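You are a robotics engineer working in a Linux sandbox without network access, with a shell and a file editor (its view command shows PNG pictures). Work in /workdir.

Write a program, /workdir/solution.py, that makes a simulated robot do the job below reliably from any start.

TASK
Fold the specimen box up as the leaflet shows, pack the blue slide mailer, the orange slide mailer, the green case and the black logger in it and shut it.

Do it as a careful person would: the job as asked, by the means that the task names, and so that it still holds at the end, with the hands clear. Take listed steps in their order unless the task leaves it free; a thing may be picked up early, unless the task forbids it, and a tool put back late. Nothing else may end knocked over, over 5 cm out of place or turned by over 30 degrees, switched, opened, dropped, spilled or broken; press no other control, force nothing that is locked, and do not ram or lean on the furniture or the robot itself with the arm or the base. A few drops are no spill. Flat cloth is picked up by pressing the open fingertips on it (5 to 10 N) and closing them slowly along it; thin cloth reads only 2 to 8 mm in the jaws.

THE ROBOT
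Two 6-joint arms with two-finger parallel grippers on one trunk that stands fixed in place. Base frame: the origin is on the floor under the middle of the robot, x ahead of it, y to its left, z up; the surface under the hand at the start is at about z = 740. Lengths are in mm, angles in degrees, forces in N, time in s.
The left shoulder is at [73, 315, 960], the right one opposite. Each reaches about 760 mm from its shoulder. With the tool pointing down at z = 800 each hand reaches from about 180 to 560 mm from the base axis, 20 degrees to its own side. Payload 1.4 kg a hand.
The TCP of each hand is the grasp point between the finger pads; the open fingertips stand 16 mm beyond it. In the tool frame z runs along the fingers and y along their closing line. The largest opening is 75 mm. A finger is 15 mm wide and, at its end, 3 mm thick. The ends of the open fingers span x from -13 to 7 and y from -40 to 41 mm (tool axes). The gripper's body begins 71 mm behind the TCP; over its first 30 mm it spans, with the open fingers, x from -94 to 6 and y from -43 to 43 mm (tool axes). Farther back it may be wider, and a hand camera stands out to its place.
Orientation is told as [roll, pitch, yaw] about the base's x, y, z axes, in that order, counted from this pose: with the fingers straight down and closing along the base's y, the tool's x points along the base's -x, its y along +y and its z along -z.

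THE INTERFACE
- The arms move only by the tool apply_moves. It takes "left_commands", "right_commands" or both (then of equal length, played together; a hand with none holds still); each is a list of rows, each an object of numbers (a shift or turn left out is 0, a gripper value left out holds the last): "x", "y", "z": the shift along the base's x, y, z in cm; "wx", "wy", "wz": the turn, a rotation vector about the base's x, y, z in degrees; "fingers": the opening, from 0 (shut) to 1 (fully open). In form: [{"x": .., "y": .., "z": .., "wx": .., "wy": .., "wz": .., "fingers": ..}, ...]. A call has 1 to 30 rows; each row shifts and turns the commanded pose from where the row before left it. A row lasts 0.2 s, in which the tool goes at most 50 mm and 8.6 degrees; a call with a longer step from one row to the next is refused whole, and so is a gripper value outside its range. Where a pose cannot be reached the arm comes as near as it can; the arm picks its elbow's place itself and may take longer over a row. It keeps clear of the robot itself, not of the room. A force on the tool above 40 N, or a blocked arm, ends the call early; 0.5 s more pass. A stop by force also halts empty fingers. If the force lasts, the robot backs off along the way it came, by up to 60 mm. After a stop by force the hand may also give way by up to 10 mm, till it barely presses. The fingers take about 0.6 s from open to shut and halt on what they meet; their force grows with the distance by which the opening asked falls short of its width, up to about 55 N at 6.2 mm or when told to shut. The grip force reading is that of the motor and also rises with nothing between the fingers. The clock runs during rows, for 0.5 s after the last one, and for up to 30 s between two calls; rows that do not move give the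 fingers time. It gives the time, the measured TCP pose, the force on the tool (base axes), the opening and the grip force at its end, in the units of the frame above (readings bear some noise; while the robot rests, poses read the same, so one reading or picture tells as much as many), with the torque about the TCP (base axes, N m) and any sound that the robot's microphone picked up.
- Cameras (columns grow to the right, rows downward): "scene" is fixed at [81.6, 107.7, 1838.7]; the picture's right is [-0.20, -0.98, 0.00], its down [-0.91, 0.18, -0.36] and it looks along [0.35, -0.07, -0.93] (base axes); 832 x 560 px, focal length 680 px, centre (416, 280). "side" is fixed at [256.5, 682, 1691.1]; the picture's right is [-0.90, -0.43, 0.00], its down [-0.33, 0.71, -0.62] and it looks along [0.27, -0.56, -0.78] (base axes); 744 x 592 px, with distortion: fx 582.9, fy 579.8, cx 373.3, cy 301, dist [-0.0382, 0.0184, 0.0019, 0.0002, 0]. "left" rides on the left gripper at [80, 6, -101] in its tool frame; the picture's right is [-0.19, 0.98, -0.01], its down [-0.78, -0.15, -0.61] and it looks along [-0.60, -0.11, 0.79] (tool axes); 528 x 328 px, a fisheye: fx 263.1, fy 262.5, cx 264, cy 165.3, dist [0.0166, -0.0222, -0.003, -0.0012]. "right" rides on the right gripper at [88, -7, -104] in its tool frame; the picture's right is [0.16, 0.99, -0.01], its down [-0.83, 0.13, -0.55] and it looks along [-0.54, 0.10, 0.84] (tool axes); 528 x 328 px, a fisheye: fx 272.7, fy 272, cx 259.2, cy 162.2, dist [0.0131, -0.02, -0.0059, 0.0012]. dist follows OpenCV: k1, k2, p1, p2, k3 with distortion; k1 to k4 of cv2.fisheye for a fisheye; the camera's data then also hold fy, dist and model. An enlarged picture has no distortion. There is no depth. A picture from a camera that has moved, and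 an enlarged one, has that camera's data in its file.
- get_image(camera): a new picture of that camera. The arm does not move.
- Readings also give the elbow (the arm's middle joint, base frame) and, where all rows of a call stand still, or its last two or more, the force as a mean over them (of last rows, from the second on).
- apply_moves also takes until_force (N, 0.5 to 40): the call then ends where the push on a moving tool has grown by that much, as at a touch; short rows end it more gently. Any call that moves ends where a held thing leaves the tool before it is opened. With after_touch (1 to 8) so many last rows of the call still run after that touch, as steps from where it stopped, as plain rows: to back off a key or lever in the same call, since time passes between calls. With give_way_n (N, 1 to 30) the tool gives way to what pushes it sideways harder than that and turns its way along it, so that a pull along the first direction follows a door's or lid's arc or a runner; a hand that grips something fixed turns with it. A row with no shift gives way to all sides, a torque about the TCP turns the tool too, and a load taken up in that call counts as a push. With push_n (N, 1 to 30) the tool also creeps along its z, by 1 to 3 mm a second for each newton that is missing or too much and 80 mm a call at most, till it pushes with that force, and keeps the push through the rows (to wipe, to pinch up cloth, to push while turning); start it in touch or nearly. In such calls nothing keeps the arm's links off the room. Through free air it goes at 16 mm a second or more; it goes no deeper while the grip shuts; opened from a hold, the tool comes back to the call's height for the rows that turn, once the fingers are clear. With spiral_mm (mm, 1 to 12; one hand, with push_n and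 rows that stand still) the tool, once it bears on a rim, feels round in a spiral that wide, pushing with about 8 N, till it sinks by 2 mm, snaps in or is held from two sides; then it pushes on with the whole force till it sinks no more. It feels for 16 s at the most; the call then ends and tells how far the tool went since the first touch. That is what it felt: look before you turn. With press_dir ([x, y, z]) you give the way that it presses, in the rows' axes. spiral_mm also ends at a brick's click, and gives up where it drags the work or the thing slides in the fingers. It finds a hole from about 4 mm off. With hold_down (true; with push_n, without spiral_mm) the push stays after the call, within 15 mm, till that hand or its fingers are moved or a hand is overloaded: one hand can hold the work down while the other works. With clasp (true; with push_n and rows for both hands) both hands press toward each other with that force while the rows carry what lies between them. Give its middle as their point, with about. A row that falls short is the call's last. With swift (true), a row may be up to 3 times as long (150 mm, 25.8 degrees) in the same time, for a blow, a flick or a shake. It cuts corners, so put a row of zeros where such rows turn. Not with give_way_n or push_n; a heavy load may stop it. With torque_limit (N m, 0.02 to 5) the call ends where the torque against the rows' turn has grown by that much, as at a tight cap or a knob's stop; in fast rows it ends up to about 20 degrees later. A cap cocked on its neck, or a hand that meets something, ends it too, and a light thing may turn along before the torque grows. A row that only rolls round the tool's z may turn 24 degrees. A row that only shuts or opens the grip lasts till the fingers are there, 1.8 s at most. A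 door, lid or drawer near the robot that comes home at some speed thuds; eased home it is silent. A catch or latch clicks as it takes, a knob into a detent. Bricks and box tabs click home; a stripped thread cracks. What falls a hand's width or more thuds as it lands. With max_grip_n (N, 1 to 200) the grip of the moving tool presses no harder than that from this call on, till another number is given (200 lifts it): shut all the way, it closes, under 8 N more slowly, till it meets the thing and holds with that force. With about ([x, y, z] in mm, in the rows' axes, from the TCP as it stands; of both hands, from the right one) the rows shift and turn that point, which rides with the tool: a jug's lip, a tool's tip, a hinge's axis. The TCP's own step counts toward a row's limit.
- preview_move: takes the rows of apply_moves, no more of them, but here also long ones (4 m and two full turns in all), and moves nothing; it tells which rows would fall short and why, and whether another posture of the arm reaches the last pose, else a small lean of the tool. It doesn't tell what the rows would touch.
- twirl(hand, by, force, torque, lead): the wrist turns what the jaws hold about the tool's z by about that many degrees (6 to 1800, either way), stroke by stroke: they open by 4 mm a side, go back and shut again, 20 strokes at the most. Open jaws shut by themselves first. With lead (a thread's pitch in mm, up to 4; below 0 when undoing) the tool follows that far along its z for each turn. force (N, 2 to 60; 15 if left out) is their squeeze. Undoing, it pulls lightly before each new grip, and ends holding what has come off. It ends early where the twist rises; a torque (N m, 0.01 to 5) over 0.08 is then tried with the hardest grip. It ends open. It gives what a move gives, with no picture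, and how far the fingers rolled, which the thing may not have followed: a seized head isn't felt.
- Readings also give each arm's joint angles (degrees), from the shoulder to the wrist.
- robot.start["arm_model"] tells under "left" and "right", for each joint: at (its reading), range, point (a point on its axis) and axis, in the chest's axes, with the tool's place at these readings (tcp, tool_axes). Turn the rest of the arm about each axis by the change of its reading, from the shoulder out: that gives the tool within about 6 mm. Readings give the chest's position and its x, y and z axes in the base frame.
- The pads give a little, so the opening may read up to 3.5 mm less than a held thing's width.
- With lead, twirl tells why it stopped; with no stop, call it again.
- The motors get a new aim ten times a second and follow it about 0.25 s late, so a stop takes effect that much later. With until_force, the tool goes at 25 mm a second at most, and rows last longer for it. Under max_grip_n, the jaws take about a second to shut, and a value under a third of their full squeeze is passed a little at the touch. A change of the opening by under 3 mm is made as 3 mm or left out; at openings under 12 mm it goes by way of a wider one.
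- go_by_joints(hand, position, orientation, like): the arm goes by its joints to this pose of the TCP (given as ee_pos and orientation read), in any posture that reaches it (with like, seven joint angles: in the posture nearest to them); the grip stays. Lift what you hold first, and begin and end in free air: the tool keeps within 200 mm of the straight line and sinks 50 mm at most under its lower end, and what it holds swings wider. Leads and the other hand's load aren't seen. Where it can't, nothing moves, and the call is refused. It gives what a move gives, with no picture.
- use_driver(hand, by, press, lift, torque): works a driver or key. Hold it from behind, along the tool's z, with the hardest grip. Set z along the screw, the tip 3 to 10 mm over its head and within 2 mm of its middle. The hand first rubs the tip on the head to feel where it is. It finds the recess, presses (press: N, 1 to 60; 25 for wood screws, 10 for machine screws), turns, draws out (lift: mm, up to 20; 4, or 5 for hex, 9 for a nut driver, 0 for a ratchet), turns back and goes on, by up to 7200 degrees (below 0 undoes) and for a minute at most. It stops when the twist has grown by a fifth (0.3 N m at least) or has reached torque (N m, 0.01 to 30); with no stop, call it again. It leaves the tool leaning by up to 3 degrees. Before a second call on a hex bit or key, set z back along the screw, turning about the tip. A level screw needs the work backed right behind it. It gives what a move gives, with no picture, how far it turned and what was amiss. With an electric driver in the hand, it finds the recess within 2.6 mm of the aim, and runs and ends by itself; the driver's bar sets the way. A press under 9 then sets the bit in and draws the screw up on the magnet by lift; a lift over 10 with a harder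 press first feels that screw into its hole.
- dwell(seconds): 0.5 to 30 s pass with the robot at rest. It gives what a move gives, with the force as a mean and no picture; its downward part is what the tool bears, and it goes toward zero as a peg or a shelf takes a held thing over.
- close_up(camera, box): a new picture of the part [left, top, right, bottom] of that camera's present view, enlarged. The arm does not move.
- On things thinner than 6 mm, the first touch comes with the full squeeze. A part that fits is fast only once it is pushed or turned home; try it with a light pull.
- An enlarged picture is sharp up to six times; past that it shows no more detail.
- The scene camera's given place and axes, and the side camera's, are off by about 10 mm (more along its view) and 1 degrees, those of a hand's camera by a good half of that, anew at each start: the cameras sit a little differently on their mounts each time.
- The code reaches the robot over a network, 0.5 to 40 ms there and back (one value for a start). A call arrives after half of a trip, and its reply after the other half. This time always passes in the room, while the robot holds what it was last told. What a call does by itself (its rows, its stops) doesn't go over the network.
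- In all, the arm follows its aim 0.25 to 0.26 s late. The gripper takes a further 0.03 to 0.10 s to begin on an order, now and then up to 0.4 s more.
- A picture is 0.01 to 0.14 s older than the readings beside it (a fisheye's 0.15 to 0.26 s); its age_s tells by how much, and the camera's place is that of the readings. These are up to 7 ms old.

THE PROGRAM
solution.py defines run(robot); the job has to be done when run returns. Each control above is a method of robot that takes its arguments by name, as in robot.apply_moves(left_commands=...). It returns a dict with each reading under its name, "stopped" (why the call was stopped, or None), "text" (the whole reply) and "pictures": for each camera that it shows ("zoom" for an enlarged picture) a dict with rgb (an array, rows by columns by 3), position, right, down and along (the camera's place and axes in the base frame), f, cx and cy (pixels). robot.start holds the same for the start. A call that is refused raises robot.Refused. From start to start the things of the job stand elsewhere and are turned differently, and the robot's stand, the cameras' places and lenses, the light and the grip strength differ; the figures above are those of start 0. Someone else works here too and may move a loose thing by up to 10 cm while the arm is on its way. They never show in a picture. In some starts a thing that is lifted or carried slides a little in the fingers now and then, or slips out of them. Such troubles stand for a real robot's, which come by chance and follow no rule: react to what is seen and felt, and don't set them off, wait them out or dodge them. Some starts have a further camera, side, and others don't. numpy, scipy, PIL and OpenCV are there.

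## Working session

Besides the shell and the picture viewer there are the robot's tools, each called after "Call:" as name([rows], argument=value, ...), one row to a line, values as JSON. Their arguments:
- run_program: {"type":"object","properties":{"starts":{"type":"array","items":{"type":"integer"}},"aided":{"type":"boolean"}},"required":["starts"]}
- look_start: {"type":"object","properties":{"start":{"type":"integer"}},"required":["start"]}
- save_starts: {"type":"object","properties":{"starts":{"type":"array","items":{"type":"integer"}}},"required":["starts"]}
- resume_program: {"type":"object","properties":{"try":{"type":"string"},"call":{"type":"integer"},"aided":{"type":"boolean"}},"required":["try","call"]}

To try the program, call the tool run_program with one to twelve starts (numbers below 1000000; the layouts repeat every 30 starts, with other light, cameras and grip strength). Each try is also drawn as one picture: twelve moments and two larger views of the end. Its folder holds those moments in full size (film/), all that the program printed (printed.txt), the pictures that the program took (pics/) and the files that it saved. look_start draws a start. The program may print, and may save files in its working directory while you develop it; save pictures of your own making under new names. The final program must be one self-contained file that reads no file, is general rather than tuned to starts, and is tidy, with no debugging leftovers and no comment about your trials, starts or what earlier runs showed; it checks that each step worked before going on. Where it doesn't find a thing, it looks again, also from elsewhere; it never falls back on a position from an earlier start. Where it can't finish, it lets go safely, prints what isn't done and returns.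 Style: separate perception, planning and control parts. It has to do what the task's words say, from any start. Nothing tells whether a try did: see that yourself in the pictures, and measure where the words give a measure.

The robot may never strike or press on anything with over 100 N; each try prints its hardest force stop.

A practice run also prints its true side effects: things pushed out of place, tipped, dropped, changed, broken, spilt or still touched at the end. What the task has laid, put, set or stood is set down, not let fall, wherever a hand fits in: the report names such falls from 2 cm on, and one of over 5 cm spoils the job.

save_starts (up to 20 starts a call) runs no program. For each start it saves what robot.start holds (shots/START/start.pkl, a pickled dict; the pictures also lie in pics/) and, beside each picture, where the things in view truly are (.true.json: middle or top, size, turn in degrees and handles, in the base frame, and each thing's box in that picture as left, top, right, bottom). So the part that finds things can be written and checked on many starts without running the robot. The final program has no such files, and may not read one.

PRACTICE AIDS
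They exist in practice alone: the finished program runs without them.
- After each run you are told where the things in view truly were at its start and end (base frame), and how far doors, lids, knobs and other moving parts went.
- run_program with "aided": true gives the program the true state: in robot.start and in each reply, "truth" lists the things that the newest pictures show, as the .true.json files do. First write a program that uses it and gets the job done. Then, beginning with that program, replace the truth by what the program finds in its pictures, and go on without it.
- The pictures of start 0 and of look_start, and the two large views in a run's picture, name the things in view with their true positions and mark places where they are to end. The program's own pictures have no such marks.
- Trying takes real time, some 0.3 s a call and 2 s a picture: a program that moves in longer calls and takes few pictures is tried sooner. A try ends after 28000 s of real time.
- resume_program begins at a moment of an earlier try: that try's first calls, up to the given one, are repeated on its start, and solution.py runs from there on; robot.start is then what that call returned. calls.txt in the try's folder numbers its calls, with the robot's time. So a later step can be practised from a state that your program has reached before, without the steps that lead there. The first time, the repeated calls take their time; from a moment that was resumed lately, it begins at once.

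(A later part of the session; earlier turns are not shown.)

```bash
cd /workdir; cat src/a_geometry.py src/c_clearance.py
```

```text
"""Folds the specimen box, packs the four items into it and shuts it.

Parts: geometry (arm and box models), perception, planning, control and the job itself.
Lengths are in mm, angles in degrees, forces in N.
"""
from collections import namedtuple

import cv2
import numpy as np
from scipy.ndimage import map_coordinates
from scipy.optimize import least_squares

# ======================================================================================
# Geometry: vectors, arm model
# ======================================================================================

HANDS = ('left', 'right')
SIDE = {'left': 1, 'right': -1}
U, V, W = np.eye(3)
TIP = np.array([0, 0, 17.0])                    # end of the shut fingers, tool frame
WRIST = np.array([-44.0, 0, -166.3])            # wrist centre, tool frame
UPPER_ARM, FOREARM, WRIST_LINK, ELBOW_CRANK = 264.0, 252.2, 74.0, 13.76
JOINT_LOW = np.array([-148, -88, 2, -88, 2, -118.0])
JOINT_HIGH = np.array([173, 118, 175, 88, 178, 118.0])
JOINT_STIFFNESS = np.array([80, 80, 80, 10, 10, 10.0])      # N m / rad
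FULL_OPENING = 75.0


class Trouble(Exception):
    """A step of the job did not work."""


def vec(*values):
    return np.array(values, float)


def unit(v):
    return np.asarray(v, float) / np.linalg.norm(v)


def cross(a, b):
    return np.array([a[1] * b[2] - a[2] * b[1], a[2] * b[0] - a[0] * b[2], a[0] * b[1] - a[1] * b[0]])


def sin(degrees):
    return np.sin(np.radians(degrees))


def cos(degrees):
    return np.cos(np.radians(degrees))


def heading(v):
    return np.degrees(np.arctan2(v[1], v[0]))


def wrap(degrees):
    return (degrees + 180) % 360 - 180


def rot(turn):
    """Rotation matrix of a rotation vector."""
    return cv2.Rodrigues(np.radians(np.asarray(turn, float)))[0]


def turn_of(R):
    """Rotation vector of a rotation matrix."""
    return np.degrees(cv2.Rodrigues(np.ascontiguousarray(R))[0].ravel())


def tool_axes(along, camera):
    """Tool orientation with the fingers along a direction and the camera toward another."""
    z = unit(along)
    x = unit(camera - z * (camera @ z))
    return np.stack([x, cross(z, x), z], 1)


def read_pose(reply, hand):
    roll, pitch, yaw = reply[hand + '_orientation']
    R = rot(yaw * W) @ rot(pitch * V) @ rot(roll * U) @ np.diag([-1.0, 1, -1])
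    return np.array(reply[hand + '_ee_pos'], float), R


def shoulder(hand):
    return vec(60, 300 * SIDE[hand], 960)


def inverse(hand, p, R):
    """Joint angles of a TCP pose, and how much room they leave (below 0: out of reach)."""
    s = SIDE[hand]
    d = p + R @ WRIST - shoulder(hand)
    azimuth = heading(d)
    out, across = vec(cos(azimuth), sin(azimuth), 0), vec(-sin(azimuth), cos(azimuth), 0)
    z = R[:, 2]
    pitch = (np.degrees(np.arctan2(z @ out, z[2])) + 30) % 360 - 30
    a, b = np.hypot(d[0], d[1]) - 20 - WRIST_LINK * sin(pitch), d[2] - WRIST_LINK * cos(pitch)
    span = np.hypot(a, b)
    bend = np.degrees(np.arccos(np.clip((span ** 2 - UPPER_ARM ** 2 - FOREARM ** 2) / (2 * UPPER_ARM * FOREARM), -1, 1)))
    q2 = np.degrees(np.arctan2(a, b) - np.arctan2(FOREARM * sin(bend), UPPER_ARM + FOREARM * cos(bend)))
    q3 = bend + ELBOW_CRANK
    q5 = 90 + s * np.degrees(np.arcsin(np.clip(z @ across, -1, 1)))
    t = R.T @ (sin(pitch) * W - cos(pitch) * out)
    q = vec(-s * azimuth, q2, q3, pitch - q2 - q3, q5, -s * np.degrees(np.arctan2(t[1], -t[0])))
    return q, min((q - JOINT_LOW).min(), (JOINT_HIGH - q).min(), (UPPER_ARM + FOREARM - span) / 2)


Chain = namedtuple('Chain', 'p R points axes')


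def forward(hand, q):
    """TCP pose, and a point and the axis of every joint."""
    s = SIDE[hand]
    out = vec(cos(q[0]), -s * sin(q[0]), 0)
    across = cross(W, out)

    def toward(pitch):
        return sin(pitch) * out + cos(pitch) * W

    pitch = q[1] + q[2] + q[3]
    root = shoulder(hand) + 20 * out
    elbow = root + UPPER_ARM * toward(q[1])
    cuff = elbow + FOREARM * toward(q[1] + q[2] - ELBOW_CRANK)
    wrist = cuff + WRIST_LINK * toward(pitch)
    z = sin(q[4]) * toward(pitch) - s * cos(q[4]) * across
    swing = toward(pitch - 90)
    x = -cos(q[5]) * swing + s * sin(q[5]) * cross(z, swing)
    R = np.stack([x, cross(z, x), z], 1)
    points = np.array([shoulder(hand), root, elbow, cuff, wrist, wrist])
    axes = np.array([-s * W, across, across, across, s * swing, -s * z])
    return Chain(wrist - R @ WRIST, R, points, axes)


class Aim(namedtuple('Aim', 'p R force torque')):
    """Where a tool truly is to be, and the force and torque (about the TCP) that it is to exert."""

    @staticmethod
    def of(point, R, at=TIP, force=(0, 0, 0)):
        """The tool's point `at` lies at `point` and exerts `force`."""
        force = np.asarray(force, float)
        return Aim(point - R @ at, R, force, cross(R @ at, force))

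    def point(self, at=TIP):
        return self.p + self.R @ at

    def shifted(self, shift):
        return self._replace(p=self.p + shift)

    def backed(self, distance):
        return self.pushing((0, 0, 0)).shifted(-distance * self.R[:, 2])

    def pushing(self, force, at=TIP):
        return Aim.of(self.point(at), self.R, at, force)

    def blend(self, other, k):
        R = rot(k * turn_of(other.R @ self.R.T)) @ self.R
        return Aim(self.p + k * (other.p - self.p), R, self.force + k * (other.force - self.force),
                   self.torque + k * (other.torque - self.torque))


def load_deflection(hand, q, aim):
    """How far the soft joints must be commanded past `q` to exert the aim's load."""
    chain = forward(hand, q)
    moments = np.cross(chain.p - chain.points, aim.force) + aim.torque
    return np.degrees((moments * chain.axes).sum(1) / 1000 / JOINT_STIFFNESS)


# ======================================================================================
# Geometry: box model
#
# Box frame: origin in the middle of the base, v toward the lid, w up, and u across, away from
# the robot in the working pose. The box is symmetric, so this frame may be a mirrored one.
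# ======================================================================================

CARD = 1.5                                      # half the card's thickness
Panel = namedtuple('Panel', 'parent hinge out outline')
SLOTS = [np.array([(31.8, -77.2), (31.8, -72.5), (69, -72.5), (69, -77.2)]) * (s, 1) for s in (1, -1)]


def build_panels():
    def symmetric(*half):
        return np.array(list(half) + [(-u, v) for u, v in half[::-1]], float)

    panels = {
        'base': Panel(None, 0 * U, U, symmetric((91.5, -81.5), (91.5, 81.5))),
        'front': Panel('base', -81.55 * V, -V, symmetric((92.8, -132.6), (92.8, -87.5), (91.5, -81.5))),
        'ridge': Panel('front', -132.6 * V, -V, symmetric((88.1, -139.4), (88.4, -132.6))),
        'inner': Panel('ridge', -139.4 * V, -V, symmetric(
            (32.7, -188.6), (35, -191.6), (65.7, -191.6), (68, -188.6), (85.5, -188.6), (88.1, -139.4))),
        'back': Panel('base', 81.55 * V, V, symmetric((91.5, 81.5), (91.4, 132.5))),
        'lid': Panel('back', 132.5 * V, V, symmetric((87.1, 132.5), (87.1, 139), (87.1, 279.2), (87.1, 285.5))),
        'flap': Panel('lid', 285.5 * V, V, symmetric((81, 285.5), (70.2, 328))),
    }
    side = np.array([(91.5, -78.1), (142.3, -78.1), (142.3, 78.1), (91.5, 78.1)])
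    ear = np.array([(94.9, 78.1), (140.2, 78.1), (140.2, 117.5), (130.1, 137.2), (94.9, 137.2)])
    wing = np.array([(87.1, 139), (96.2, 141.6), (103.2, 146.3), (112, 155.4), (121.3, 169.7), (129.4, 186.2),
                     (129.4, 262), (87.1, 279.2)])
    for name, s in (('far', 1), ('near', -1)):
        panels[name + ' side'] = Panel('base', 91.5 * s * U, s * U, side * (s, 1))
        panels[name + ' front ear'] = Panel(name + ' side', vec(91.5 * s, -78.1, 0), -V, ear * (s, -1))
        panels[name + ' back ear'] = Panel(name + ' side', vec(91.5 * s, 78.1, 0), V, ear * (s, 1))
        panels[name + ' wing'] = Panel('lid', 87.1 * s * U, s * U, wing * (s, 1))
    return panels


PANELS = build_panels()


class Box:
    """The pose of the box's base and the fold angle of every other panel."""

    def __init__(self, R, t, angles=None):
        self.R, self.t = R, t
        self.angles = dict.fromkeys(PANELS, 0.0) if angles is None else angles
        self._frames = {'base': (R, t)}

    def frame(self, name):
        """Map from the flat blank to the room for the points of a panel."""
        if name not in self._frames:
            panel = PANELS[name]
            R, t = self.frame(panel.parent)
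            fold = rot(self.angles[name] * cross(panel.out, W))
            self._frames[name] = R @ fold, t + R @ (panel.hinge - fold @ panel.hinge)
        return self._frames[name]

    def point(self, flat, name='base'):
        R, t = self.frame(name)
        return np.asarray(flat, float) @ R.T + t

    def way(self, flat, name='base'):
        return np.asarray(flat, float) @ self.frame(name)[0].T

    def local(self, point):
        return (point - self.t) @ self.R

    def folded(self, angles):
        return Box(self.R, self.t, {**self.angles, **angles})

    def moved(self, shift=0.0, turn=(0, 0, 0), about=None):
        """Turned about a point of the room (its own middle if none is given), then shifted."""
        about, R = self.t if about is None else about, rot(turn)
        return Box(R @ self.R, about + R @ (self.t - about) + shift, self.angles)

    def tipped(self, name, angle):
        """Turned about the crease of a panel that stays where it is, till that crease has this angle."""
        R, t = self.frame(name)
        flat = Box(np.eye(3), np.zeros(3), {**self.angles, name: angle})
        R1, t1 = flat.frame(name)
        return Box(R @ R1.T, t - R @ R1.T @ t1, flat.angles)

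    def rolled(self, angle):
        """Stood on the foot of one side wall, the far side (below 0: the near side) raised by an angle."""
        return self.moved(turn=angle * cross(self.way(U), W), about=self.point(vec(-93 * np.sign(angle), 0, -CARD)))

    def pitched(self, angle):
        """Stood on the foot of the front wall, the lid's end raised by an angle."""
        return self.moved(turn=angle * cross(self.way(V), W), about=self.point(vec(0, -83, -CARD)))

    def aim(self, point, along, camera, name='base', force=(0, 0, 0), at=TIP):
        """An aim told in the flat coordinates of a panel."""
        R = tool_axes(self.way(along, name), self.way(camera, name))
        return Aim.of(self.point(point, name), R, at, self.way(force, name))
# ======================================================================================
# Planning: clearances and paths through free air
# ======================================================================================

# Capsules (link, one end, other end, radius). Links: upper arm, forearm, wrist, hand, two fingers.
CAPSULES = [(0, (0, 0, 0), (264, 0, 0), 45), (1, (0, 0, 0), (15, 0, 55), 50), (1, (30, 0, 55), (252, 0, 0), 36),
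            (2, (0, -15, 0), (0, 15, 0), 36), (2, (74, 0, 45), (74, 0, 75), 36), (2, (25, 0, 45), (50, 0, 70), 32),
            (3, (-44, 0, -166), (-44, 0, -95), 33), (3, (-80, 26, -76), (-8, 26, -76), 21),
            (3, (-80, -26, -76), (-8, -26, -76), 21), (3, (-14, 0, -115), (85, 0, -113), 10),
            (3, (95, 0, -112), (96, 0, -111), 22)]
CAPSULES += [(link, *c) for link in (4, 5) for c in (
    ((0, 2, 14), (0, 12, -55), 8), ((-10, 3, 5), (-50, 10, -45), 8), ((-85, 10, -60), (0, 15, -58), 15))]
CAPSULE_LINK = np.array([c[0] for c in CAPSULES])
CAPSULE_ENDS = np.array([c[1:3] for c in CAPSULES], float)
CAPSULE_RADIUS = np.array([c[3] for c in CAPSULES], float)
FINGERS_FROM = 11
PLATE_MIDDLE, PLATE_HALF = vec(40, 0, 853), vec(122, 427, 42)       # the plate that carries the arms


def finger_skin():
    """Points on one finger, its pad at y = 0."""
    points = []
    for depth in np.arange(0, 55, 4.0):
        back, front, thick = -6 - 0.94 * depth, 6 + 0.1 * depth, 3 + 0.3 * depth
        points += [(x, y, 17 - depth) for x in np.linspace(back, front, 4) for y in (0, thick)]
    return np.array(points)


FINGER_SKIN = finger_skin()


def link_frames(hand, q, opening):
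    chain = forward(hand, q)
    joints, across = chain.points[1:5], chain.axes[1]
    origins, frames = list(joints[:3]), []
    for a, b in zip(joints, joints[1:]):
        x = unit(b - a)
        frames.append(np.stack([x, across, cross(x, across)], 1))
    half = chain.R[:, 1] * opening / 2
    origins += [chain.p, chain.p + half, chain.p - half]
    frames += [chain.R, chain.R, chain.R * vec(1, -1, 1)]
    return np.array(origins), np.array(frames)


class Posture:
    """The space that an arm takes up."""

    def __init__(self, hand, q, opening):
        origins, frames = link_frames(hand, q, opening)
        self.ends = origins[CAPSULE_LINK, None] + np.einsum('kij,knj->kni', frames[CAPSULE_LINK], CAPSULE_ENDS)
        self.fingers = np.vstack([FINGER_SKIN @ frames[k].T + origins[k] for k in (4, 5)])

    def balls(self, fine=False):
        """Centres and radii of balls that fill the arm; with `fine`, the fingers' true skin is used."""
        keep = np.arange(len(CAPSULES)) > 1
        if fine:
            keep[FINGERS_FROM:] = False
            keep[[-1, -4]] = True
        a, b = self.ends[keep, 0], self.ends[keep, 1]
        centres = (a + (b - a) * np.linspace(0, 1, 7)[:, None, None]).reshape(-1, 3)
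        radii = np.tile(CAPSULE_RADIUS[keep], 7)
        if fine:
            return np.vstack([centres, self.fingers]), np.r_[radii, np.zeros(len(self.fingers))]
        return centres, radii

    def gap_to_arm(self, other):
        a, c = self.ends[:, None, 0], other.ends[None, :, 0]
        d1, d2, r = self.ends[:, None, 1] - a, other.ends[None, :, 1] - c, a - c
        l1, l2, b = (d1 * d1).sum(-1), (d2 * d2).sum(-1), (d1 * d2).sum(-1)
        r1, r2 = (d1 * r).sum(-1), (d2 * r).sum(-1)
        s = np.clip((b * r2 - r1 * l2) / np.maximum(l1 * l2 - b * b, 1e-9), 0, 1)
        t = np.clip((b * s + r2) / l2, 0, 1)
        s = np.clip((b * t - r1) / l1, 0, 1)
        distance = np.linalg.norm(r + d1 * s[..., None] - d2 * t[..., None], axis=-1)
        return (distance - CAPSULE_RADIUS[:, None] - CAPSULE_RADIUS).min()

    def gap_to_block(self, middle, half, R=np.eye(3), fine=False):
        centres, radii = self.balls(fine)
        beyond = np.abs((centres - middle) @ R) - half
        return (np.linalg.norm(np.maximum(beyond, 0), axis=1) + np.minimum(beyond.max(1), 0) - radii).min()

    def gap_to_plate(self):
        return self.gap_to_block(PLATE_MIDDLE, PLATE_HALF)

    def gap_to_level(self, height):
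        centres, radii = self.balls(fine=True)
        return (centres[:, 2] - radii).min() - height

    def gap_to_panel(self, box, name):
        low, high = PANELS[name].outline.min(0), PANELS[name].outline.max(0)
        middle = box.point([*(low + high) / 2, 0], name)
        return self.gap_to_block(middle, vec(*(high - low) / 2, CARD), box.frame(name)[0], fine=True)

    def gap_to_box(self, box, but=()):
        return min(self.gap_to_panel(box, name) for name in PANELS if name not in but)


class Room:
    """What is known of the things around the arms."""

    def __init__(self):
        self.table = None                       # height of the table top
        self.box = None
        self.blocks = {}                        # name: (middle, half size, axes) of things to keep off

    def gap(self, posture, other):
        """How much more room a travelling arm has than it needs."""
        gaps = [posture.gap_to_arm(other) - 28, posture.gap_to_plate() - 28, posture.gap_to_level(self.table) - 35]
        if min(gaps) > -30:
            gaps += [posture.gap_to_block(*block) - 20 for block in self.blocks.values()]
            if self.box is not None:
                gaps.append(posture.gap_to_box(self.box) - 20)
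        return min(gaps)


def parked(hand):
    """A pose at the robot's side from which the arm hides nothing."""
    return Aim.of(vec(270, 400 * SIDE[hand], 925), tool_axes(-W, vec(-1, 0, 0)))


def joint_line(q0, q1):
    steps = int(np.ceil((np.abs(q1 - q0) / vec(4, 4, 4, 7, 7, 7)).max() + 1e-6))
    return q0 + (q1 - q0) * np.linspace(0, 1, steps + 1)[1:, None]


def free_path(hand, q0, q1, opening, other, room):
    """Joint angles along a way through free air, or None."""
    def gap(q):
        return room.gap(Posture(hand, q, opening), other)

    def raised(q, height):
        p, R = forward(hand, q)[:2]
        inward = unit((shoulder(hand) - p) * vec(1, 1, 0))
        for pull in (0, 30, 60):
            higher, reach = inverse(hand, p + height * W + pull * inward, R)
            if reach > 2:
                return higher
        return q

    def clear(a, b):
        key = a.tobytes() + b.tobytes()
        if key not in known:
            known[key] = all(gap(q) >= needed(q) for q in joint_line(a, b)[::-1])
        return known[key]

    def needed(q):
        return min(0, *(g - 3 + 0.5 * np.abs(q - end)[:3].max() for g, end in ends))

    known, ends = {}, [(gap(q0), q0), (gap(q1), q1)]
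    rest = inverse(hand, *parked(hand)[:2])[0]
    routes = [[]]
    for height in (40, 90, 150):
        a, b = raised(q0, height), raised(q1, height)
        routes += [[a], [b], [a, b], [a, rest, b]]
    chance = np.random.default_rng(0)
    for _ in range(150):
        middle = (q0 + q1 + rest) / 3 + chance.normal(size=6) * vec(20, 15, 15, 20, 20, 40)
        routes.append([raised(q0, 40), np.clip(middle, JOINT_LOW + 8, JOINT_HIGH - 8), raised(q1, 40)])
    for route in routes:
        stops = [q0, *route, q1]
        if all(clear(a, b) for a, b in zip(stops, stops[1:])):
            return np.vstack([joint_line(a, b) for a, b in zip(stops, stops[1:])])
    return None
```

```bash
cd /workdir; cat src/d_grips.py src/e_control.py src/f_hands.py
```

```text
# ======================================================================================
# Planning: grips on the card
# ======================================================================================


class Grip(namedtuple('Grip', 'panel point along camera')):
    """A pinch on a panel: place of the fingertips, their direction and the camera's side, in flat coordinates."""

    def on(self, box, force=(0, 0, 0)):
        return box.aim(self.point, self.along, self.camera, self.panel).pushing(force)


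def leaning(direction, toward, angle):
    """The direction of fingers whose hand leans over toward one side."""
    return cos(angle) * direction - sin(angle) * toward


def wall_grip(name, end, lean, v=0.0, depth=26.0):
    """On a side wall, by the hand at that end of the box (1: the lid's, -1: the front)."""
    out = PANELS[name].out
    return Grip(name, (142.3 - depth) * out + v * V, leaning(-out, end * V, lean), end * V)


def ear_grip(name, lean=0.0):
    """On an ear's top edge. The wrist's range decides on which side the camera is."""
    panel = PANELS[name]
    top = PANELS[panel.parent].out
    near = top @ U < 0
    point = 126 * top + (78.1 + (38 if near else 44)) * panel.out
    return Grip(name, point, leaning(-top, panel.out, lean), -panel.out if near else panel.out)


def propped(flat, tool):
    """The state of a blank that stands on its far crease with its near wall in the fingers, and that grip."""
    tip, along = flat.local(tool.point()) - 91.5 * U, tool.R[:, 2] @ flat.R
    a, d = tip[::2], unit(along[::2])
    to_crease = -(a @ d) - np.sqrt(max((a @ d) ** 2 - a @ a + 183 ** 2, 0))
    to_crease = np.clip(to_crease, 10, 45)
    tipped = heading((a + to_crease * d) * (-1, 1))
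    box = flat.tipped('far side', tipped).folded({'near side': heading(d * (1, -1)) - tipped})
    return box, wall_grip('near side', 1, np.degrees(np.arcsin(-along[1])), tip[1], 50.8 - to_crease)


def touching(hand, point, force=(0, 0, 0)):
    """Shut fingertips on a point, the hand leaning toward its shoulder as far as the reach needs."""
    inward = (shoulder(hand) - point) * vec(1, 1, 0)
    lean = np.interp(np.linalg.norm(inward), (380, 700), (8, 52))
    return Aim.of(point, tool_axes(leaning(-W, unit(inward), lean), inward), TIP + 6 * U, force)


def springs_back_to(angle, held=0.0):
    """The angle that a crease keeps after it was held at another for so many seconds."""
    return np.interp(held, (0, 4, 12, 30), (0.54, 0.59, 0.61, 0.64)) * max(angle - 11, 0)


def steps(start, end, step):
    """Values after `start` up to `end`, about `step` apart."""
    return np.linspace(start, end, max(1, int(np.ceil(abs(end - start) / step))) + 1)[1:]
# ======================================================================================
# Control
# ======================================================================================

FRICTION_LAG = vec(0.35, 0.3, 0.35, 0.35, 0.4, 0.3)     # how far each joint trails its command
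ROW_SHIFT, ROW_TURN, ROWS_PER_CALL = 45.0, 8.0, 30


class Arm:
    """Turns true aims into commands for one soft, slightly misread arm."""

    def __init__(self, hand, reply):
        self.hand = hand
        self.offsets = np.zeros(6)              # true joint angles minus read ones
        self.opening = reply[hand + '_grip_width']
        self.rebase(reply)

    def rebase(self, reply):
        """Takes the place where the arm stands as its aim."""
        self.sent = read_pose(reply, self.hand)
        self.lead = np.zeros(6)
        self.q = self.joints(reply)
        self.aim = Aim.of(*forward(self.hand, self.q)[:2], at=np.zeros(3))

    def joints(self, reply):
        return inverse(self.hand, *read_pose(reply, self.hand))[0] + self.offsets

    def command(self, aim):
        """The commanded pose that brings the tool to an aim."""
        q, room = inverse(self.hand, aim.p, aim.R)
        if room < 0:
            raise Trouble(f'the {self.hand} hand cannot reach {aim.point().round()}')
        self.lead = np.clip(self.lead + 1.5 * (q - self.q), -FRICTION_LAG, FRICTION_LAG)
        self.q, self.aim = q, aim
        return forward(self.hand, q + load_deflection(self.hand, q, aim) + self.lead - self.offsets)[:2]

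    def row(self, p, R):
        shift, turn = (p - self.sent[0]) / 10, turn_of(R @ self.sent[1].T)
        self.sent = p, R
        return dict(zip(('x', 'y', 'z', 'wx', 'wy', 'wz'), map(float, (*shift, *turn))))

    def posture(self):
        return Posture(self.hand, self.q, self.opening)


class Arms:
    """Moves both arms along aims and keeps the newest readings."""

    def __init__(self, robot):
        self.robot, self.reply = robot, robot.start
        self.arm = {hand: Arm(hand, self.reply) for hand in HANDS}

    def call(self, control, **arguments):
        reply = getattr(self.robot, control)(**arguments)
        if 'left_ee_pos' in reply:
            self.reply = reply
        return reply

    def aim(self, hand):
        return self.arm[hand].aim

    def where(self, hand):
        """Where the tool truly is."""
        return Aim.of(*forward(hand, self.arm[hand].joints(self.reply))[:2], at=np.zeros(3))

    def width(self, hand):
        return self.reply[hand + '_grip_width']

    def force(self, hand):
        return np.array(self.reply[hand + '_contact_force'], float)

    def wait(self, seconds):
        while seconds > 0:
            self.call('dwell', seconds=float(np.clip(seconds, 0.5, 30)))
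            seconds -= 30

    def grip(self, hand, opening, rest=4, **options):
        self.move({hand: []}, {hand: opening}, rest=rest, **options)

    def move(self, paths, openings=None, speed=100.0, turning=35.0, rest=1, **options):
        """Plays lists of aims, the hands' k-th aims together. An opening is a number, or a list with one per aim."""
        rows = {hand: [] for hand in paths}
        widths = {}
        for hand, width in (openings or {}).items():
            if np.ndim(width):
                widths[hand] = list(width)
            else:
                self.arm[hand].opening = width
        for k in range(max(len(path) for path in paths.values())):
            legs = {hand: (self.aim(hand), path[k] if k < len(path) else self.aim(hand)) for hand, path in paths.items()}
            ramps = {hand: (self.arm[hand].opening, w[min(k, len(w) - 1)]) for hand, w in widths.items()}
            steps = max(self._steps(a, b, speed, turning) for a, b in legs.values())
            for i in range(1, steps + 1):
                for hand, (a, b) in ramps.items():
                    self.arm[hand].opening = a + (b - a) * i / steps
                self._add_rows(rows, {hand: a.blend(b, i / steps) for hand, (a, b) in legs.items()})
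        for hand in rows:
            rows[hand] += [{'fingers': float(self.arm[hand].opening / FULL_OPENING)}] * rest
        self._send(rows, options)

    @staticmethod
    def _steps(a, b, speed, turning):
        seconds = max(np.linalg.norm(b.point() - a.point()) / speed, np.linalg.norm(turn_of(b.R @ a.R.T)) / turning,
                      np.linalg.norm(b.force - a.force) / 15)
        return max(1, int(np.ceil(seconds / 0.2 - 0.1)))

    def _add_rows(self, rows, aims):
        legs = {hand: (self.arm[hand].sent, self.arm[hand].command(aim)) for hand, aim in aims.items()}
        parts = max(max(np.linalg.norm(p1 - p0) / ROW_SHIFT, np.linalg.norm(turn_of(R1 @ R0.T)) / ROW_TURN)
                    for (p0, R0), (p1, R1) in legs.values())
        parts = max(1, int(np.ceil(parts)))
        for hand, ((p0, R0), (p1, R1)) in legs.items():
            arm = self.arm[hand]
            for k in np.arange(1, parts + 1) / parts:
                row = arm.row(p0 + k * (p1 - p0), rot(k * turn_of(R1 @ R0.T)) @ R0)
                rows[hand].append({**row, 'fingers': float(arm.opening / FULL_OPENING)})

    def _send(self, rows, options):
        count = len(next(iter(rows.values())))
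        for i in range(0, count, ROWS_PER_CALL):
            commands = {hand + '_commands': part[i:i + ROWS_PER_CALL] for hand, part in rows.items()}
            reply = self.call('apply_moves', **commands, **options)
            if reply['stopped'] or 'out of reach' in reply['text']:
                for hand in rows:
                    self.arm[hand].rebase(reply)
                raise Trouble('a move ended early: ' + (reply['stopped'] or 'out of reach'))
class Hands:
    """The basic acts of the two hands on the box."""

    def __init__(self, arms, room):
        self.arms, self.room = arms, room
        self.grips = {}                         # hand: its grip on the box

    def travel(self, hand, aim, opening=None):
        """Through free air to an aim."""
        arm, other = self.arms.arm[hand], self.arms.arm[HANDS[hand == 'left']]
        opening = arm.opening if opening is None else opening
        goal, reach = inverse(hand, aim.p, aim.R)
        path = free_path(hand, arm.q, goal, max(opening, arm.opening), other.posture(), self.room) if reach >= 0 else None
        if path is None:
            raise Trouble(f'the {hand} hand has no way to {aim.point().round()}')
        aims = [Aim.of(*forward(hand, q)[:2], at=np.zeros(3)) for q in path]
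        self.arms.move({hand: aims}, {hand: opening}, speed=220, turning=45)

    def park(self, *hands):
        for hand in hands:
            self.travel(hand, parked(hand))

    def press(self, hand, aim, force):
        """Sets the shut fingertips down and presses."""
        self.travel(hand, aim.shifted(45 * W), 0)
        self.arms.move({hand: [aim.shifted(6 * W), aim.pushing(-force * W)]}, speed=60)

    def lift_off(self, *hands, height=50):
        eased = {hand: self.arms.aim(hand).pushing(0 * W) for hand in hands}
        self.arms.move({hand: [aim, aim.shifted(height * W)] for hand, aim in eased.items()})

    def pinch(self, hand, grip, folded=None, opening=FULL_OPENING, standoff=50):
        """Takes a panel between the fingers. With `folded`, shutting them also brings the box to that state."""
        box = self.room.box
        folded = box if folded is None else folded
        aim = grip.on(folded)
        across, panel = aim.R[:, 1], PANELS[grip.panel]
        outward = PANELS[panel.parent].out if grip.panel.endswith(' ear') else panel.out
        edge = grip.point + ((panel.outline @ outward[:2]).max() - grip.point @ outward) * outward
        swing = box.point(edge, grip.panel) - folded.point(edge, grip.panel)
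        room = max(opening / 2 - 11, 0)
        around = aim.shifted(swing - np.clip(swing @ across, -room, room) * across)
        self.travel(hand, around.backed(standoff), opening)
        self.arms.move({hand: [around]}, speed=70)
        self.arms.move({hand: [around.blend(aim, k) for k in steps(0, 1, 0.2)]}, {hand: opening * steps(1, 0, 0.2)}, rest=4)
        dragged = (self.arms.where(hand).point() - aim.point()) @ folded.frame(grip.panel)[0]
        self.grips[hand], self.room.box = grip._replace(point=grip.point + dragged * vec(1, 1, 0)), folded

    def carry(self, boxes, **pace):
        """Brings the box through these states with the hands that hold it."""
        self.arms.move({hand: [grip.on(box) for box in boxes] for hand, grip in self.grips.items()}, **pace)
        self.room.box = boxes[-1]

    def slide(self, R, t):
        """Slides the held box over the table to a pose."""
        box = self.room.box
        turn, shift = wrap(heading(R[:, 0]) - heading(box.R[:, 0])), (t - box.t) * vec(1, 1, 0)
        self.carry([box.moved(k * shift, k * turn * W) for k in steps(0, 1, 0.2)], speed=70)

    def fold(self, name, angle):
        """Turns a pinched panel about its crease."""
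        box = self.room.box
        self.carry([box.folded({name: a}) for a in steps(box.angles[name], angle, 6)])

    def crease(self, name, angle, seconds):
        """Holds a pinched panel folded too far, so that it keeps the fold, and eases it back."""
        self.fold(name, angle)
        self.arms.wait(seconds)
        self.fold(name, springs_back_to(angle, seconds))

    def release(self, hand, opening=30, standoff=55):
        del self.grips[hand]
        self.arms.grip(hand, opening, rest=3)
        self.arms.move({hand: [self.arms.aim(hand).backed(standoff)]})
```

```bash
cd /workdir; cat src/g_folding.py dev/harness.py; tail -30 solution.py; cat dev/lib.py dev/o dev/m
```

```text
# ======================================================================================
# The job: folding
# ======================================================================================



class Folder:
    """Folds the box. `lid` and `front` name the hands on those sides of it."""

    def __init__(self, hands, eyes, lid):
        self.hands, self.arms, self.room, self.eyes = hands, hands.arms, hands.room, eyes
        self.lid, self.front = lid, HANDS[lid == 'left']
        self.home = Box(np.diag([1.0, SIDE[lid], 1.0]), vec(395, 0, self.room.table + CARD))

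    def pressing(self, hand, point, lean=25):
        """Fingertips on the card at a flat point, the hand leaning to its own end of the box."""
        end = V if hand == self.lid else -V
        return self.room.box.aim(point + CARD * W, leaning(-W, end, lean), end)

    def drag(self, goal):
        """Both hands press on the flat blank and slide it toward a pose."""
        hands, box = self.hands, self.room.box
        spots = {self.front: vec(10, -110, CARD), self.lid: vec(10, 200, CARD)}
        for hand, spot in spots.items():
            hands.travel(hand, touching(hand, box.point(spot) + 45 * W), 0)
        self.arms.move({hand: [touching(hand, box.point(spot) + 6 * W), touching(hand, box.point(spot), -8 * W)]
                        for hand, spot in spots.items()}, speed=60)
        turn, shift = wrap(heading(goal.R[:, 0]) - heading(box.R[:, 0])), goal.t - box.t
        paths = {}
        for hand, spot in spots.items():
            points = np.array([box.moved(k * shift, k * turn * W).point(spot) for k in np.linspace(0, 1, 9)])
            paths[hand] = [touching(hand, b, 3 * unit(b - a) - 8 * W) for a, b in zip(points, points[1:])]
        self.arms.move(paths, speed=60, rest=2)
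        hands.lift_off(*HANDS)
        self.room.box = goal

    def raise_blank(self):
        """Holds the far side wall down and tips the rest up by its near edge, till the near wall can be pinched."""
        hands, box, hand = self.hands, self.room.box, self.lid
        hands.press(self.front, self.pressing(self.front, vec(124, 0, 0), 35), 20)

        def opening_at(angle):
            return np.interp(angle, (25, 55), (FULL_OPENING, 30))

        def pad_at(angle, overlap=0.0, push=0.0, lift=0.0, gap=0.0):
            edge = box.tipped('far side', angle).point(vec(-142.3, 5, -CARD), 'near side')
            lean = np.interp(angle, (5, 40), (20, 30))
            R = tool_axes(box.way(leaning(leaning(-W, -U, 6), V, lean)), box.way(V))
            at = TIP + vec(6, -np.sign(R[:, 1] @ box.way(U)) * opening_at(angle) / 2, 0)
            return Aim.of(edge + overlap * R[:, 2] - gap * box.way(U), R, at, box.way(vec(push, 0, lift)))

        hands.travel(hand, pad_at(0, -50, gap=14), FULL_OPENING)
        self.arms.move({hand: [pad_at(0, -5, gap=14), pad_at(0, 1, 0, -2.5, gap=14), pad_at(0, 1, 2, -2.5), pad_at(0, 1, 7, -2)]}, speed=40)
        angles = np.r_[steps(0, 20, 2), steps(20, 59, 3)]
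        path = [pad_at(a, np.interp(a, (25, 55), (1, 25)), np.interp(a, (10, 20, 30), (6, 4.5, 3.5)),
                       np.interp(a, (0, 10, 25, 45), (0, 1.3, 0.8, -1.2))) for a in angles]
        for part in (slice(0, 14), slice(14, 99)):
            self.arms.move({hand: path[part]}, {hand: opening_at(angles[part])})
            self.eyes.note('lift')
        shut = path[-1].shifted(-15 * box.way(U))
        self.arms.move({hand: [path[-1].blend(shut, k) for k in steps(0, 1, 0.25)]}, {hand: 30 * steps(1, 0, 0.25)}, rest=3)
        self.arms.wait(15)
        self.room.box, hands.grips[hand] = propped(box, self.arms.where(hand))
        self.eyes.note('pinched')

    def fold_near_wall(self):
        hands, box = self.hands, self.room.box
        tipped, bent = box.angles['far side'], box.angles['near side']
        rest = springs_back_to(tipped, 15)
        hands.carry([box.tipped('far side', a).folded({'near side': bent + tipped - a}) for a in steps(tipped, rest, 4)])
        hands.lift_off(self.front)
        hands.park(self.front)
        flat = box.tipped('far side', 0).folded({'far side': rest})
        hands.carry([flat.rolled(-a).folded({'near side': bent + tipped - a}) for a in steps(rest, 0, 4)])
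        self.centre(22)
        self.eyes.note('down')
        hands.fold('near side', 149)
        self.eyes.note('over')
        hands.crease('near side', 149, 30)
        self.centre()
        self.eyes.note('near')

    def centre(self, turn=0.0):
        """Slides the held box to the working pose; `turn` brings the lid toward the robot."""
        pose = self.home.moved(turn=turn * SIDE[self.lid] * W)
        self.hands.slide(pose.R, pose.t)

    def fold_far_wall(self):
        hands = self.hands
        self.eyes.see()
        hands.pinch(self.front, wall_grip('far side', -1, 24, depth=20), self.room.box.folded({'far side': 88}))
        hands.release(self.lid)
        hands.park(self.lid)
        self.centre()
        self.eyes.note('far pinched')
        hands.fold('far side', 149)
        self.eyes.note('over')
        hands.crease('far side', 149, 30)
        hands.release(self.front, standoff=35)
        self.eyes.note('far')

    def fold_ears(self, end):
        hands = self.hands
        worker, holder, v = (self.front, self.lid, 200) if end == 'front' else (self.lid, self.front, -165)
        hands.press(holder, self.pressing(holder, v * V, 25), 10)
        for side in ('near', 'far'):
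            name = f'{side} {end} ear'
            self.eyes.see()
            hands.pinch(worker, ear_grip(name, 8), self.room.box.folded({name: 15, side + ' side': 87}), opening=65, standoff=35)
            hands.crease(name, 158, 14)
            hands.release(worker, 20, 35)
            self.eyes.note('ear done')
        hands.lift_off(holder)

    def raise_front(self):
        """Lifts the front end by the near wall, so that the inner wall can be pinched, and stands the front up."""
        hands = self.hands
        hands.park(self.front)
        self.eyes.see()
        hands.pinch(self.lid, wall_grip('near side', 1, 22, v=35, depth=26), self.room.box.folded({'near side': 87}), opening=45)
        self.centre()
        flat = self.room.box
        hands.carry([flat.tipped('back', a) for a in steps(0, 20, 4)])
        self.eyes.note('pitched')
        hands.pinch(self.front, Grip('inner', vec(15, -165, 0), V, -U), self.room.box.folded({'front': 28}))
        self.eyes.note('inner pinched')
        hands.carry([flat.tipped('back', a).folded({'front': 48 - a}) for a in steps(20, 0, 4)])
        hands.fold('front', 90)
        self.eyes.note('front up')
        hands.crease('front', 90, 8)
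        hands.release(self.front, 40, 45)
        hands.release(self.lid)

    def roll_front(self):
        """One finger rolls the inner wall over the ears while the other backs the front wall; then they squeeze."""
        hands, hand = self.hands, self.front
        self.eyes.see()
        hands.press(self.lid, self.pressing(self.lid, 35 * V, 40), 20)
        box = self.room.box

        def straddle(front, rolled, gap=0.0):
            ridge = min(0.85 * rolled, 90)
            state = box.folded({'front': front, 'ridge': ridge, 'inner': rolled - ridge})
            inward = state.way(W, 'inner')
            point = state.point(vec(0, -168, -CARD), 'inner') - gap * inward
            R = tool_axes(box.way(leaning(-W, -V, np.interp(rolled, (70, 135), (25, 0)))), box.way(-U))
            side = np.sign(R[:, 1] @ box.way(V))
            behind = np.interp(rolled, (90, 125), (-89, -83))
            opening = 46 if rolled < 90 else (box.local(point)[1] - behind) / abs(R[:, 1] @ box.way(V))
            at = TIP + side * (opening / 2 + np.interp(rolled, (60, 90), (3, 0))) * V
            push = np.interp(rolled, (0, 15, 90), (0 if gap else 1, 4, 6)) * inward
            return Aim.of(point, R, at, push if rolled < 75 else push[2] * W + 1.5 * box.way(V)), opening

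        rest = box.angles['front']
        hands.travel(hand, straddle(rest, 0, 35)[0], 46)
        moves = [straddle(a, 0) for a in steps(rest, 90, 6)] + [straddle(90, a) for a in steps(0, 140, 7)]
        for part in (moves[:-14], moves[-14:-7], moves[-7:-4], moves[-4:]):
            self.arms.move({hand: [aim for aim, _ in part]}, {hand: [opening for _, opening in part]}, speed=50)
            self.eyes.note('rolling', box.point(-60 * V), 110)
        self.room.box = box = box.folded({'front': 90, 'ridge': 90, 'inner': 90})
        grip = Grip('front', vec(0, -81.55 - 20, 3.4), V, -U)
        start, opening = moves[-1]
        self.arms.move({hand: [start.blend(grip.on(box), k) for k in steps(0, 1, 0.15)]},
                       {hand: 10 + (opening - 10) * steps(1, 0, 0.15)})
        self.eyes.note('rolled', box.point(-60 * V), 110)
        self.arms.grip(hand, 0, rest=5)
        self.eyes.note('squeezed', box.point(-60 * V), 110)
        hands.grips[hand] = grip
        self.room.box = box.folded({'near side': 90, 'far side': 90})
        hands.lift_off(self.lid)

    def crease_wing(self, side):
        """The holding hand tips the tray so that the other can reach the wing's plane at every angle."""
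        hands, name = self.hands, side + ' wing'
        out = PANELS[name].out
        flat = self.room.box
        poses = {'near': [(-15, 48), (0, 85), (0, 110), (40, 151)], 'far': [(44, 54), (20, 110), (0, 151)]}[side]

        def between(a, b):
            return [flat.rolled(r).moved(0.5 * max(r, 0) * U).folded({name: f}) for r, f in np.linspace(a, b, 9)[1:]]

        hands.carry(between((0, 0), (poses[0][0], 0)))
        self.eyes.note('rolled', self.room.box.point(150 * V))
        hands.pinch(self.lid, Grip(name, 105 * out + 220 * V, -out, V), self.room.box.folded({name: poses[0][1]}))
        self.eyes.note('wing pinched', self.room.box.point(150 * V))
        hands.carry([box for a, b in zip(poses, poses[1:]) for box in between(a, b)])
        self.eyes.note('wing', self.room.box.point(150 * V))
        self.arms.wait(45)
        hands.carry(between(poses[-1], (0 if side == 'near' else 10, 92)))
        hands.release(self.lid, 30, 40)
        hands.carry([flat.folded({name: 92})])
        self.eyes.note('wing done', self.room.box.point(150 * V))
"""practice harness: truth as eyes, state keeping for resume, compact log"""
from lib import *
import pickle, sys, glob, traceback
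TRUE={'front':'front wall','ridge':'wall top','inner':'inner wall','back':'back wall','lid':'lid','flap':'lid flap'}
def truename(n,mirror):
    if n in TRUE: return TRUE[n]
    s,r=n.split(' ',1); return ('right' if (s=='far')!=mirror else 'left')+' '+{'wing':'lid wing'}.get(r,r)
SHORT=lambda n:''.join(w[0] for w in n.split()) if ' ' in n else n
class Spy:
    """counts calls, keeps truth"""
    def __init__(s,robot,n=0): s.r=robot; s.start=robot.start; s.n=n; s.truth=robot.start.get('truth'); s.Refused=robot.Refused; s.pics=0
    def __getattr__(s,name):
        def f(**k):
            r=getattr(s.r,name)(**k); s.n+=1
            if r.get('truth'): s.truth=r['truth']
            if r.get('pictures'): s.pics+=1
            snd=[l for l in r['text'].split('\n') if 'sound' in l.lower() or 'hear' in l.lower() or 'out of reach' in l]
            if snd: print(f'   [{s.n}]',snd)
            return r
        return f
class TruthEyes:
    def __init__(s,spy,arms,room,cams): s.spy,s.arms,s.room,s.cams=spy,arms,room,cams; s.shots=('side',)
    def things(s): return {t['name'].replace('specimen box ',''):t for t in s.spy.truth}
    def angles(s):
        T=s.things(); m=np.linalg.det(s.room.box.R)<0
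        return {n:T[truename(n,m)]['now'] for n in PANELS if n!='base' and truename(n,m) in T}
    def see(s):
        T=s.things(); b=s.room.box; t=T['specimen box']; d=np.linalg.det(b.R)
        if t['tilt']<4:
            R=rot(t['yaw']*W)@np.diag([np.sign(d),1,1]); b=Box(R,vec(*t['centre'][:2],s.room.table+1.5),b.angles)
        s.room.box=b.folded(s.angles())
    def snap(s,P=None,half=150,cams=None):
        for cam in cams or s.shots:
            c=s.cams[cam]; d=(s.room.box.t+30*W if P is None else P)-c['position']; z=d@c['along']
            u,v=c['f']*(d@c['right'])/z+c['cx'],c['f']*(d@c['down'])/z+c['cy']; a=half*c['f']/z; H,Wd=c['rgb'].shape[:2]
            s.spy.close_up(camera=cam,box=[int(x) for x in(max(0,u-a*1.4),max(0,v-a),min(Wd,u+a*1.4),min(H,v+a))])
    def note(s,tag,P=None,half=170,snap=True):
        if snap: s.snap(P,half)
        t=s.things().get('specimen box',{}); o=f"[{s.spy.n}|{s.arms.reply['clock']:.0f}s|p{s.spy.pics}] {tag}: box{t.get('centre')} y{t.get('yaw')} t{t.get('tilt')} "
        o+=' '.join(f'{SHORT(n)}={a:.0f}' for n,a in s.angles().items())
        for h in HANDS:
            a=s.arms.aim(h)
            if a.p[2]<1000 and abs(a.p[1])<380 : o+=f" |{h[0]} e{(s.arms.where(h).point()-a.point()).round()} F{s.arms.force(h).round()} g{s.arms.width(h)}"
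        print(o.replace('.0,',',').replace('.0]',']').replace('. ',' ').replace('.]',']').replace('  ',' ').replace('  ',' '))
OFFS={'right':np.array([0.59,-0.29,0.81,-1.11,2.07,2.]),'left':np.array([1.09,-2.57,4.51,-5.41,1.02,1.15])}
def begin(robot,resume=None):
    sys.stdout=open('out.txt','w',buffering=1)
    spy=Spy(robot); arms=Arms(spy); room=Room(); room.table=739.7; hands=Hands(arms,room)
    eyes=TruthEyes(spy,arms,room,pickle.load(open('/workdir/shots/0/start.pkl','rb'))['pictures']); f=Folder(hands,eyes,'left'); f.hist={}
    if resume:
        H=pickle.load(open(glob.glob(f'/workdir/runs/{resume}_*/hist.pkl')[0],'rb')); f.hist={k:v for k,v in H.items() if k<=robot.start['clock']+0.3}
        st=pickle.loads(f.hist[max(f.hist)]); spy.n=st['n']; room.__dict__.update(st['room']); hands.grips=st['grips']
        for h in HANDS: arms.arm[h].__dict__.update(st[h])
    else:
        for h in HANDS: arms.arm[h].offsets=OFFS[h]; arms.arm[h].rebase(robot.start)
        room.table=739.7; room.box=Box(rot(-6.85*W),vec(473,-13,741.2))
    def mark(tag):
        f.hist[arms.reply['clock']]=pickle.dumps(dict(n=spy.n,room=room.__dict__,grips=hands.grips,**{h:arms.arm[h].__dict__ for h in HANDS}))
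        pickle.dump(f.hist,open('hist.pkl','wb')); print(f'== {tag}: call {spy.n}')
    f.mark=mark; return f
def do(f,*steps):
    try:
        for s in steps:
            f.mark('before '+s); eval(s,globals(),{'f':f})
        f.mark('end')
    except Exception: traceback.print_exc(limit=-4,file=sys.stdout); f.eyes.note('failed')
def canon(f,cx=400,y=0,n=3):
    goal=f.home
    for i in range(n):
        b=f.room.box
        if np.linalg.norm(b.t-goal.t)<10 and abs(heading(b.R[:,0]))<3: break
        f.drag(goal); f.eyes.see(); f.eyes.note('dragged',snap=False)
import sys; sys.path.insert(0,'/workdir/dev')
from harness import *
def run(robot):
    f=begin(robot,'020')
    do(f,'f.raise_blank()','f.fold_near_wall()','f.fold_far_wall()',"f.fold_ears('front')","f.fold_ears('back')","f.raise_front()","f.roll_front()","f.crease_wing('near')","f.crease_wing('far')")
"""loads all src parts into one namespace"""
import glob
for _f in sorted(glob.glob('/workdir/src/*.py')): exec(compile(open(_f).read(),_f,'exec'),globals())
np.set_printoptions(precision=1,suppress=True,linewidth=200)
#!/bin/bash
cat $(ls -d /workdir/runs/${1:-}* | tail -1)/out.txt | sed -E "s/ [a-z]+=-?[01]\b//g" | sed 's/  */ /g; s/\[ /[/g; s/-0\b/0/g'
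#!/bin/bash
# m run cols width n1 n2 ... : montage of the n-th pictures of a run (as counted by the harness)
d=$(ls -d /workdir/runs/$1_* | head -1); c=$2; w=$3; shift 3; all=($(ls $d/pics/*.png | grep -v /000_)); f=""
if [ $# -eq 0 ]; then f=${all[@]}; else for n in "$@"; do f="$f ${all[$((n-1))]}"; done; fi
rm -f /workdir/pics/m.png; python3 /workdir/dev/mont.py /workdir/pics/m.png $c $w $f
```

Call:
resume_program(try="020_start0", call=10, aided=true)

```text
start 0: the program ran to its end; ended at 527 s after 150 calls; force stops 0; side effects: referral front is still touched; referral roll is still touched; picture: runs/023_start0/film.png
truly, at the start (base frame, mm): specimen box middle [473.0, -13.0, 741.0], turned -7.0 degrees; blue slide mailer middle [622.0, -324.0, 748.0], turned -24.0 degrees; specimen box inside top [473.0, -11.0, 743.0], turned -7.0 degrees; orange slide mailer middle [668.0, 454.0, 748.0], turned -146.0 degrees; green case middle [535.0, 404.0, 749.0], turned 144.0 degrees; black logger middle [449.0, 414.0, 748.0], turned -19.0 degrees; specimen box inner wall middle [453.0, -176.0, 741.0], turned to -0.0 degrees (shut 90.0, open 0.0); specimen box wall top middle [456.0, -148.0, 741.0], turned to -0.0 degrees (shut 90.0, open 0.0); specimen box left front ear middle [344.0, -105.0, 741.0], turned to -0.0 degrees (shut 90.0, open 0.0); specimen box front wall middle [460.0, -119.0, 741.0], turned to -0.0 degrees (shut 90.0, open 0.0); specimen box right front ear middle [576.0, -133.0, 741.0], turned to -0.0 degrees (shut 90.0, open 0.0)
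truly, at the end (base frame, mm): specimen box middle [406.0, 10.0, 742.0], turned -1.0 degrees; blue slide mailer middle [622.0, -324.0, 748.0], turned -24.0 degrees; specimen box inside top [406.0, 12.0, 743.0], turned -1.0 degrees; orange slide mailer middle [668.0, 454.0, 748.0], turned -146.0 degrees; green case middle [535.0, 404.0, 749.0], turned 144.0 degrees; black logger middle [449.0, 414.0, 748.0], turned -19.0 degrees; specimen box wall top middle [405.0, -73.0, 796.0], turned to -0.9 degrees (shut 90.0, open 0.0); specimen box front wall middle [405.0, -72.0, 767.0], turned to 88.7 degrees (shut 90.0, open 0.0); specimen box inner wall middle [405.0, -75.0, 825.0], turned to -1.3 degrees (shut 90.0, open 0.0); specimen box left front ear middle [341.0, -65.0, 769.0], turned to 93.6 degrees (shut 90.0, open 0.0); specimen box right front ear middle [469.0, -67.0, 769.0], turned to 94.6 degrees (shut 90.0, open 0.0); specimen box right lid wing middle [515.0, 221.0, 742.0], turned to 1.4 degrees (shut 90.0, open 0.0); specimen box left side middle [312.0, 11.0, 767.0], turned to 85.7 degrees (shut 90.0, open 0.0); specimen box lid middle [408.0, 219.0, 742.0], turned to -0.8 degrees (shut 90.0, open 0.0); specimen box right side middle [499.0, 9.0, 767.0], turned to 86.5 degrees (shut 90.0, open 0.0); specimen box right back ear middle [471.0, 87.0, 769.0], turned to 90.0 degrees (shut 90.0, open 0.0)
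truly, parts that move: specimen box inner wall turns from 90 (shut) to 0 (open) degrees: -0 at the start, -1.6 to 6.7 on the way, -1.3 at the end; specimen box wall top turns from 90 (shut) to 0 (open) degrees: -0 at the start, -2 to 8 on the way, -0.9 at the end; specimen box left front ear turns from 90 (shut) to 0 (open) degrees: -0 at the start, -19.2 to 156.4 on the way, 93.6 at the end; specimen box front wall turns from 90 (shut) to 0 (open) degrees: -0 at the start, -3.7 to 90.7 on the way, 88.7 at the end; specimen box right front ear turns from 90 (shut) to 0 (open) degrees: -0 at the start, -27.1 to 158.1 on the way, 94.6 at the end; specimen box right side turns from 90 (shut) to 0 (open) degrees: 0 at the start, 0 to 147.4 on the way, 86.5 at the end; specimen box left side turns from 90 (shut) to 0 (open) degrees: 0 at the start, -1.5 to 144.6 on the way, 85.7 at the end; specimen box back wall turns from 90 (shut) to 0 (open) degrees: -0 at the start, -8.7 to 22.1 on the way, 0.6 at the end
```

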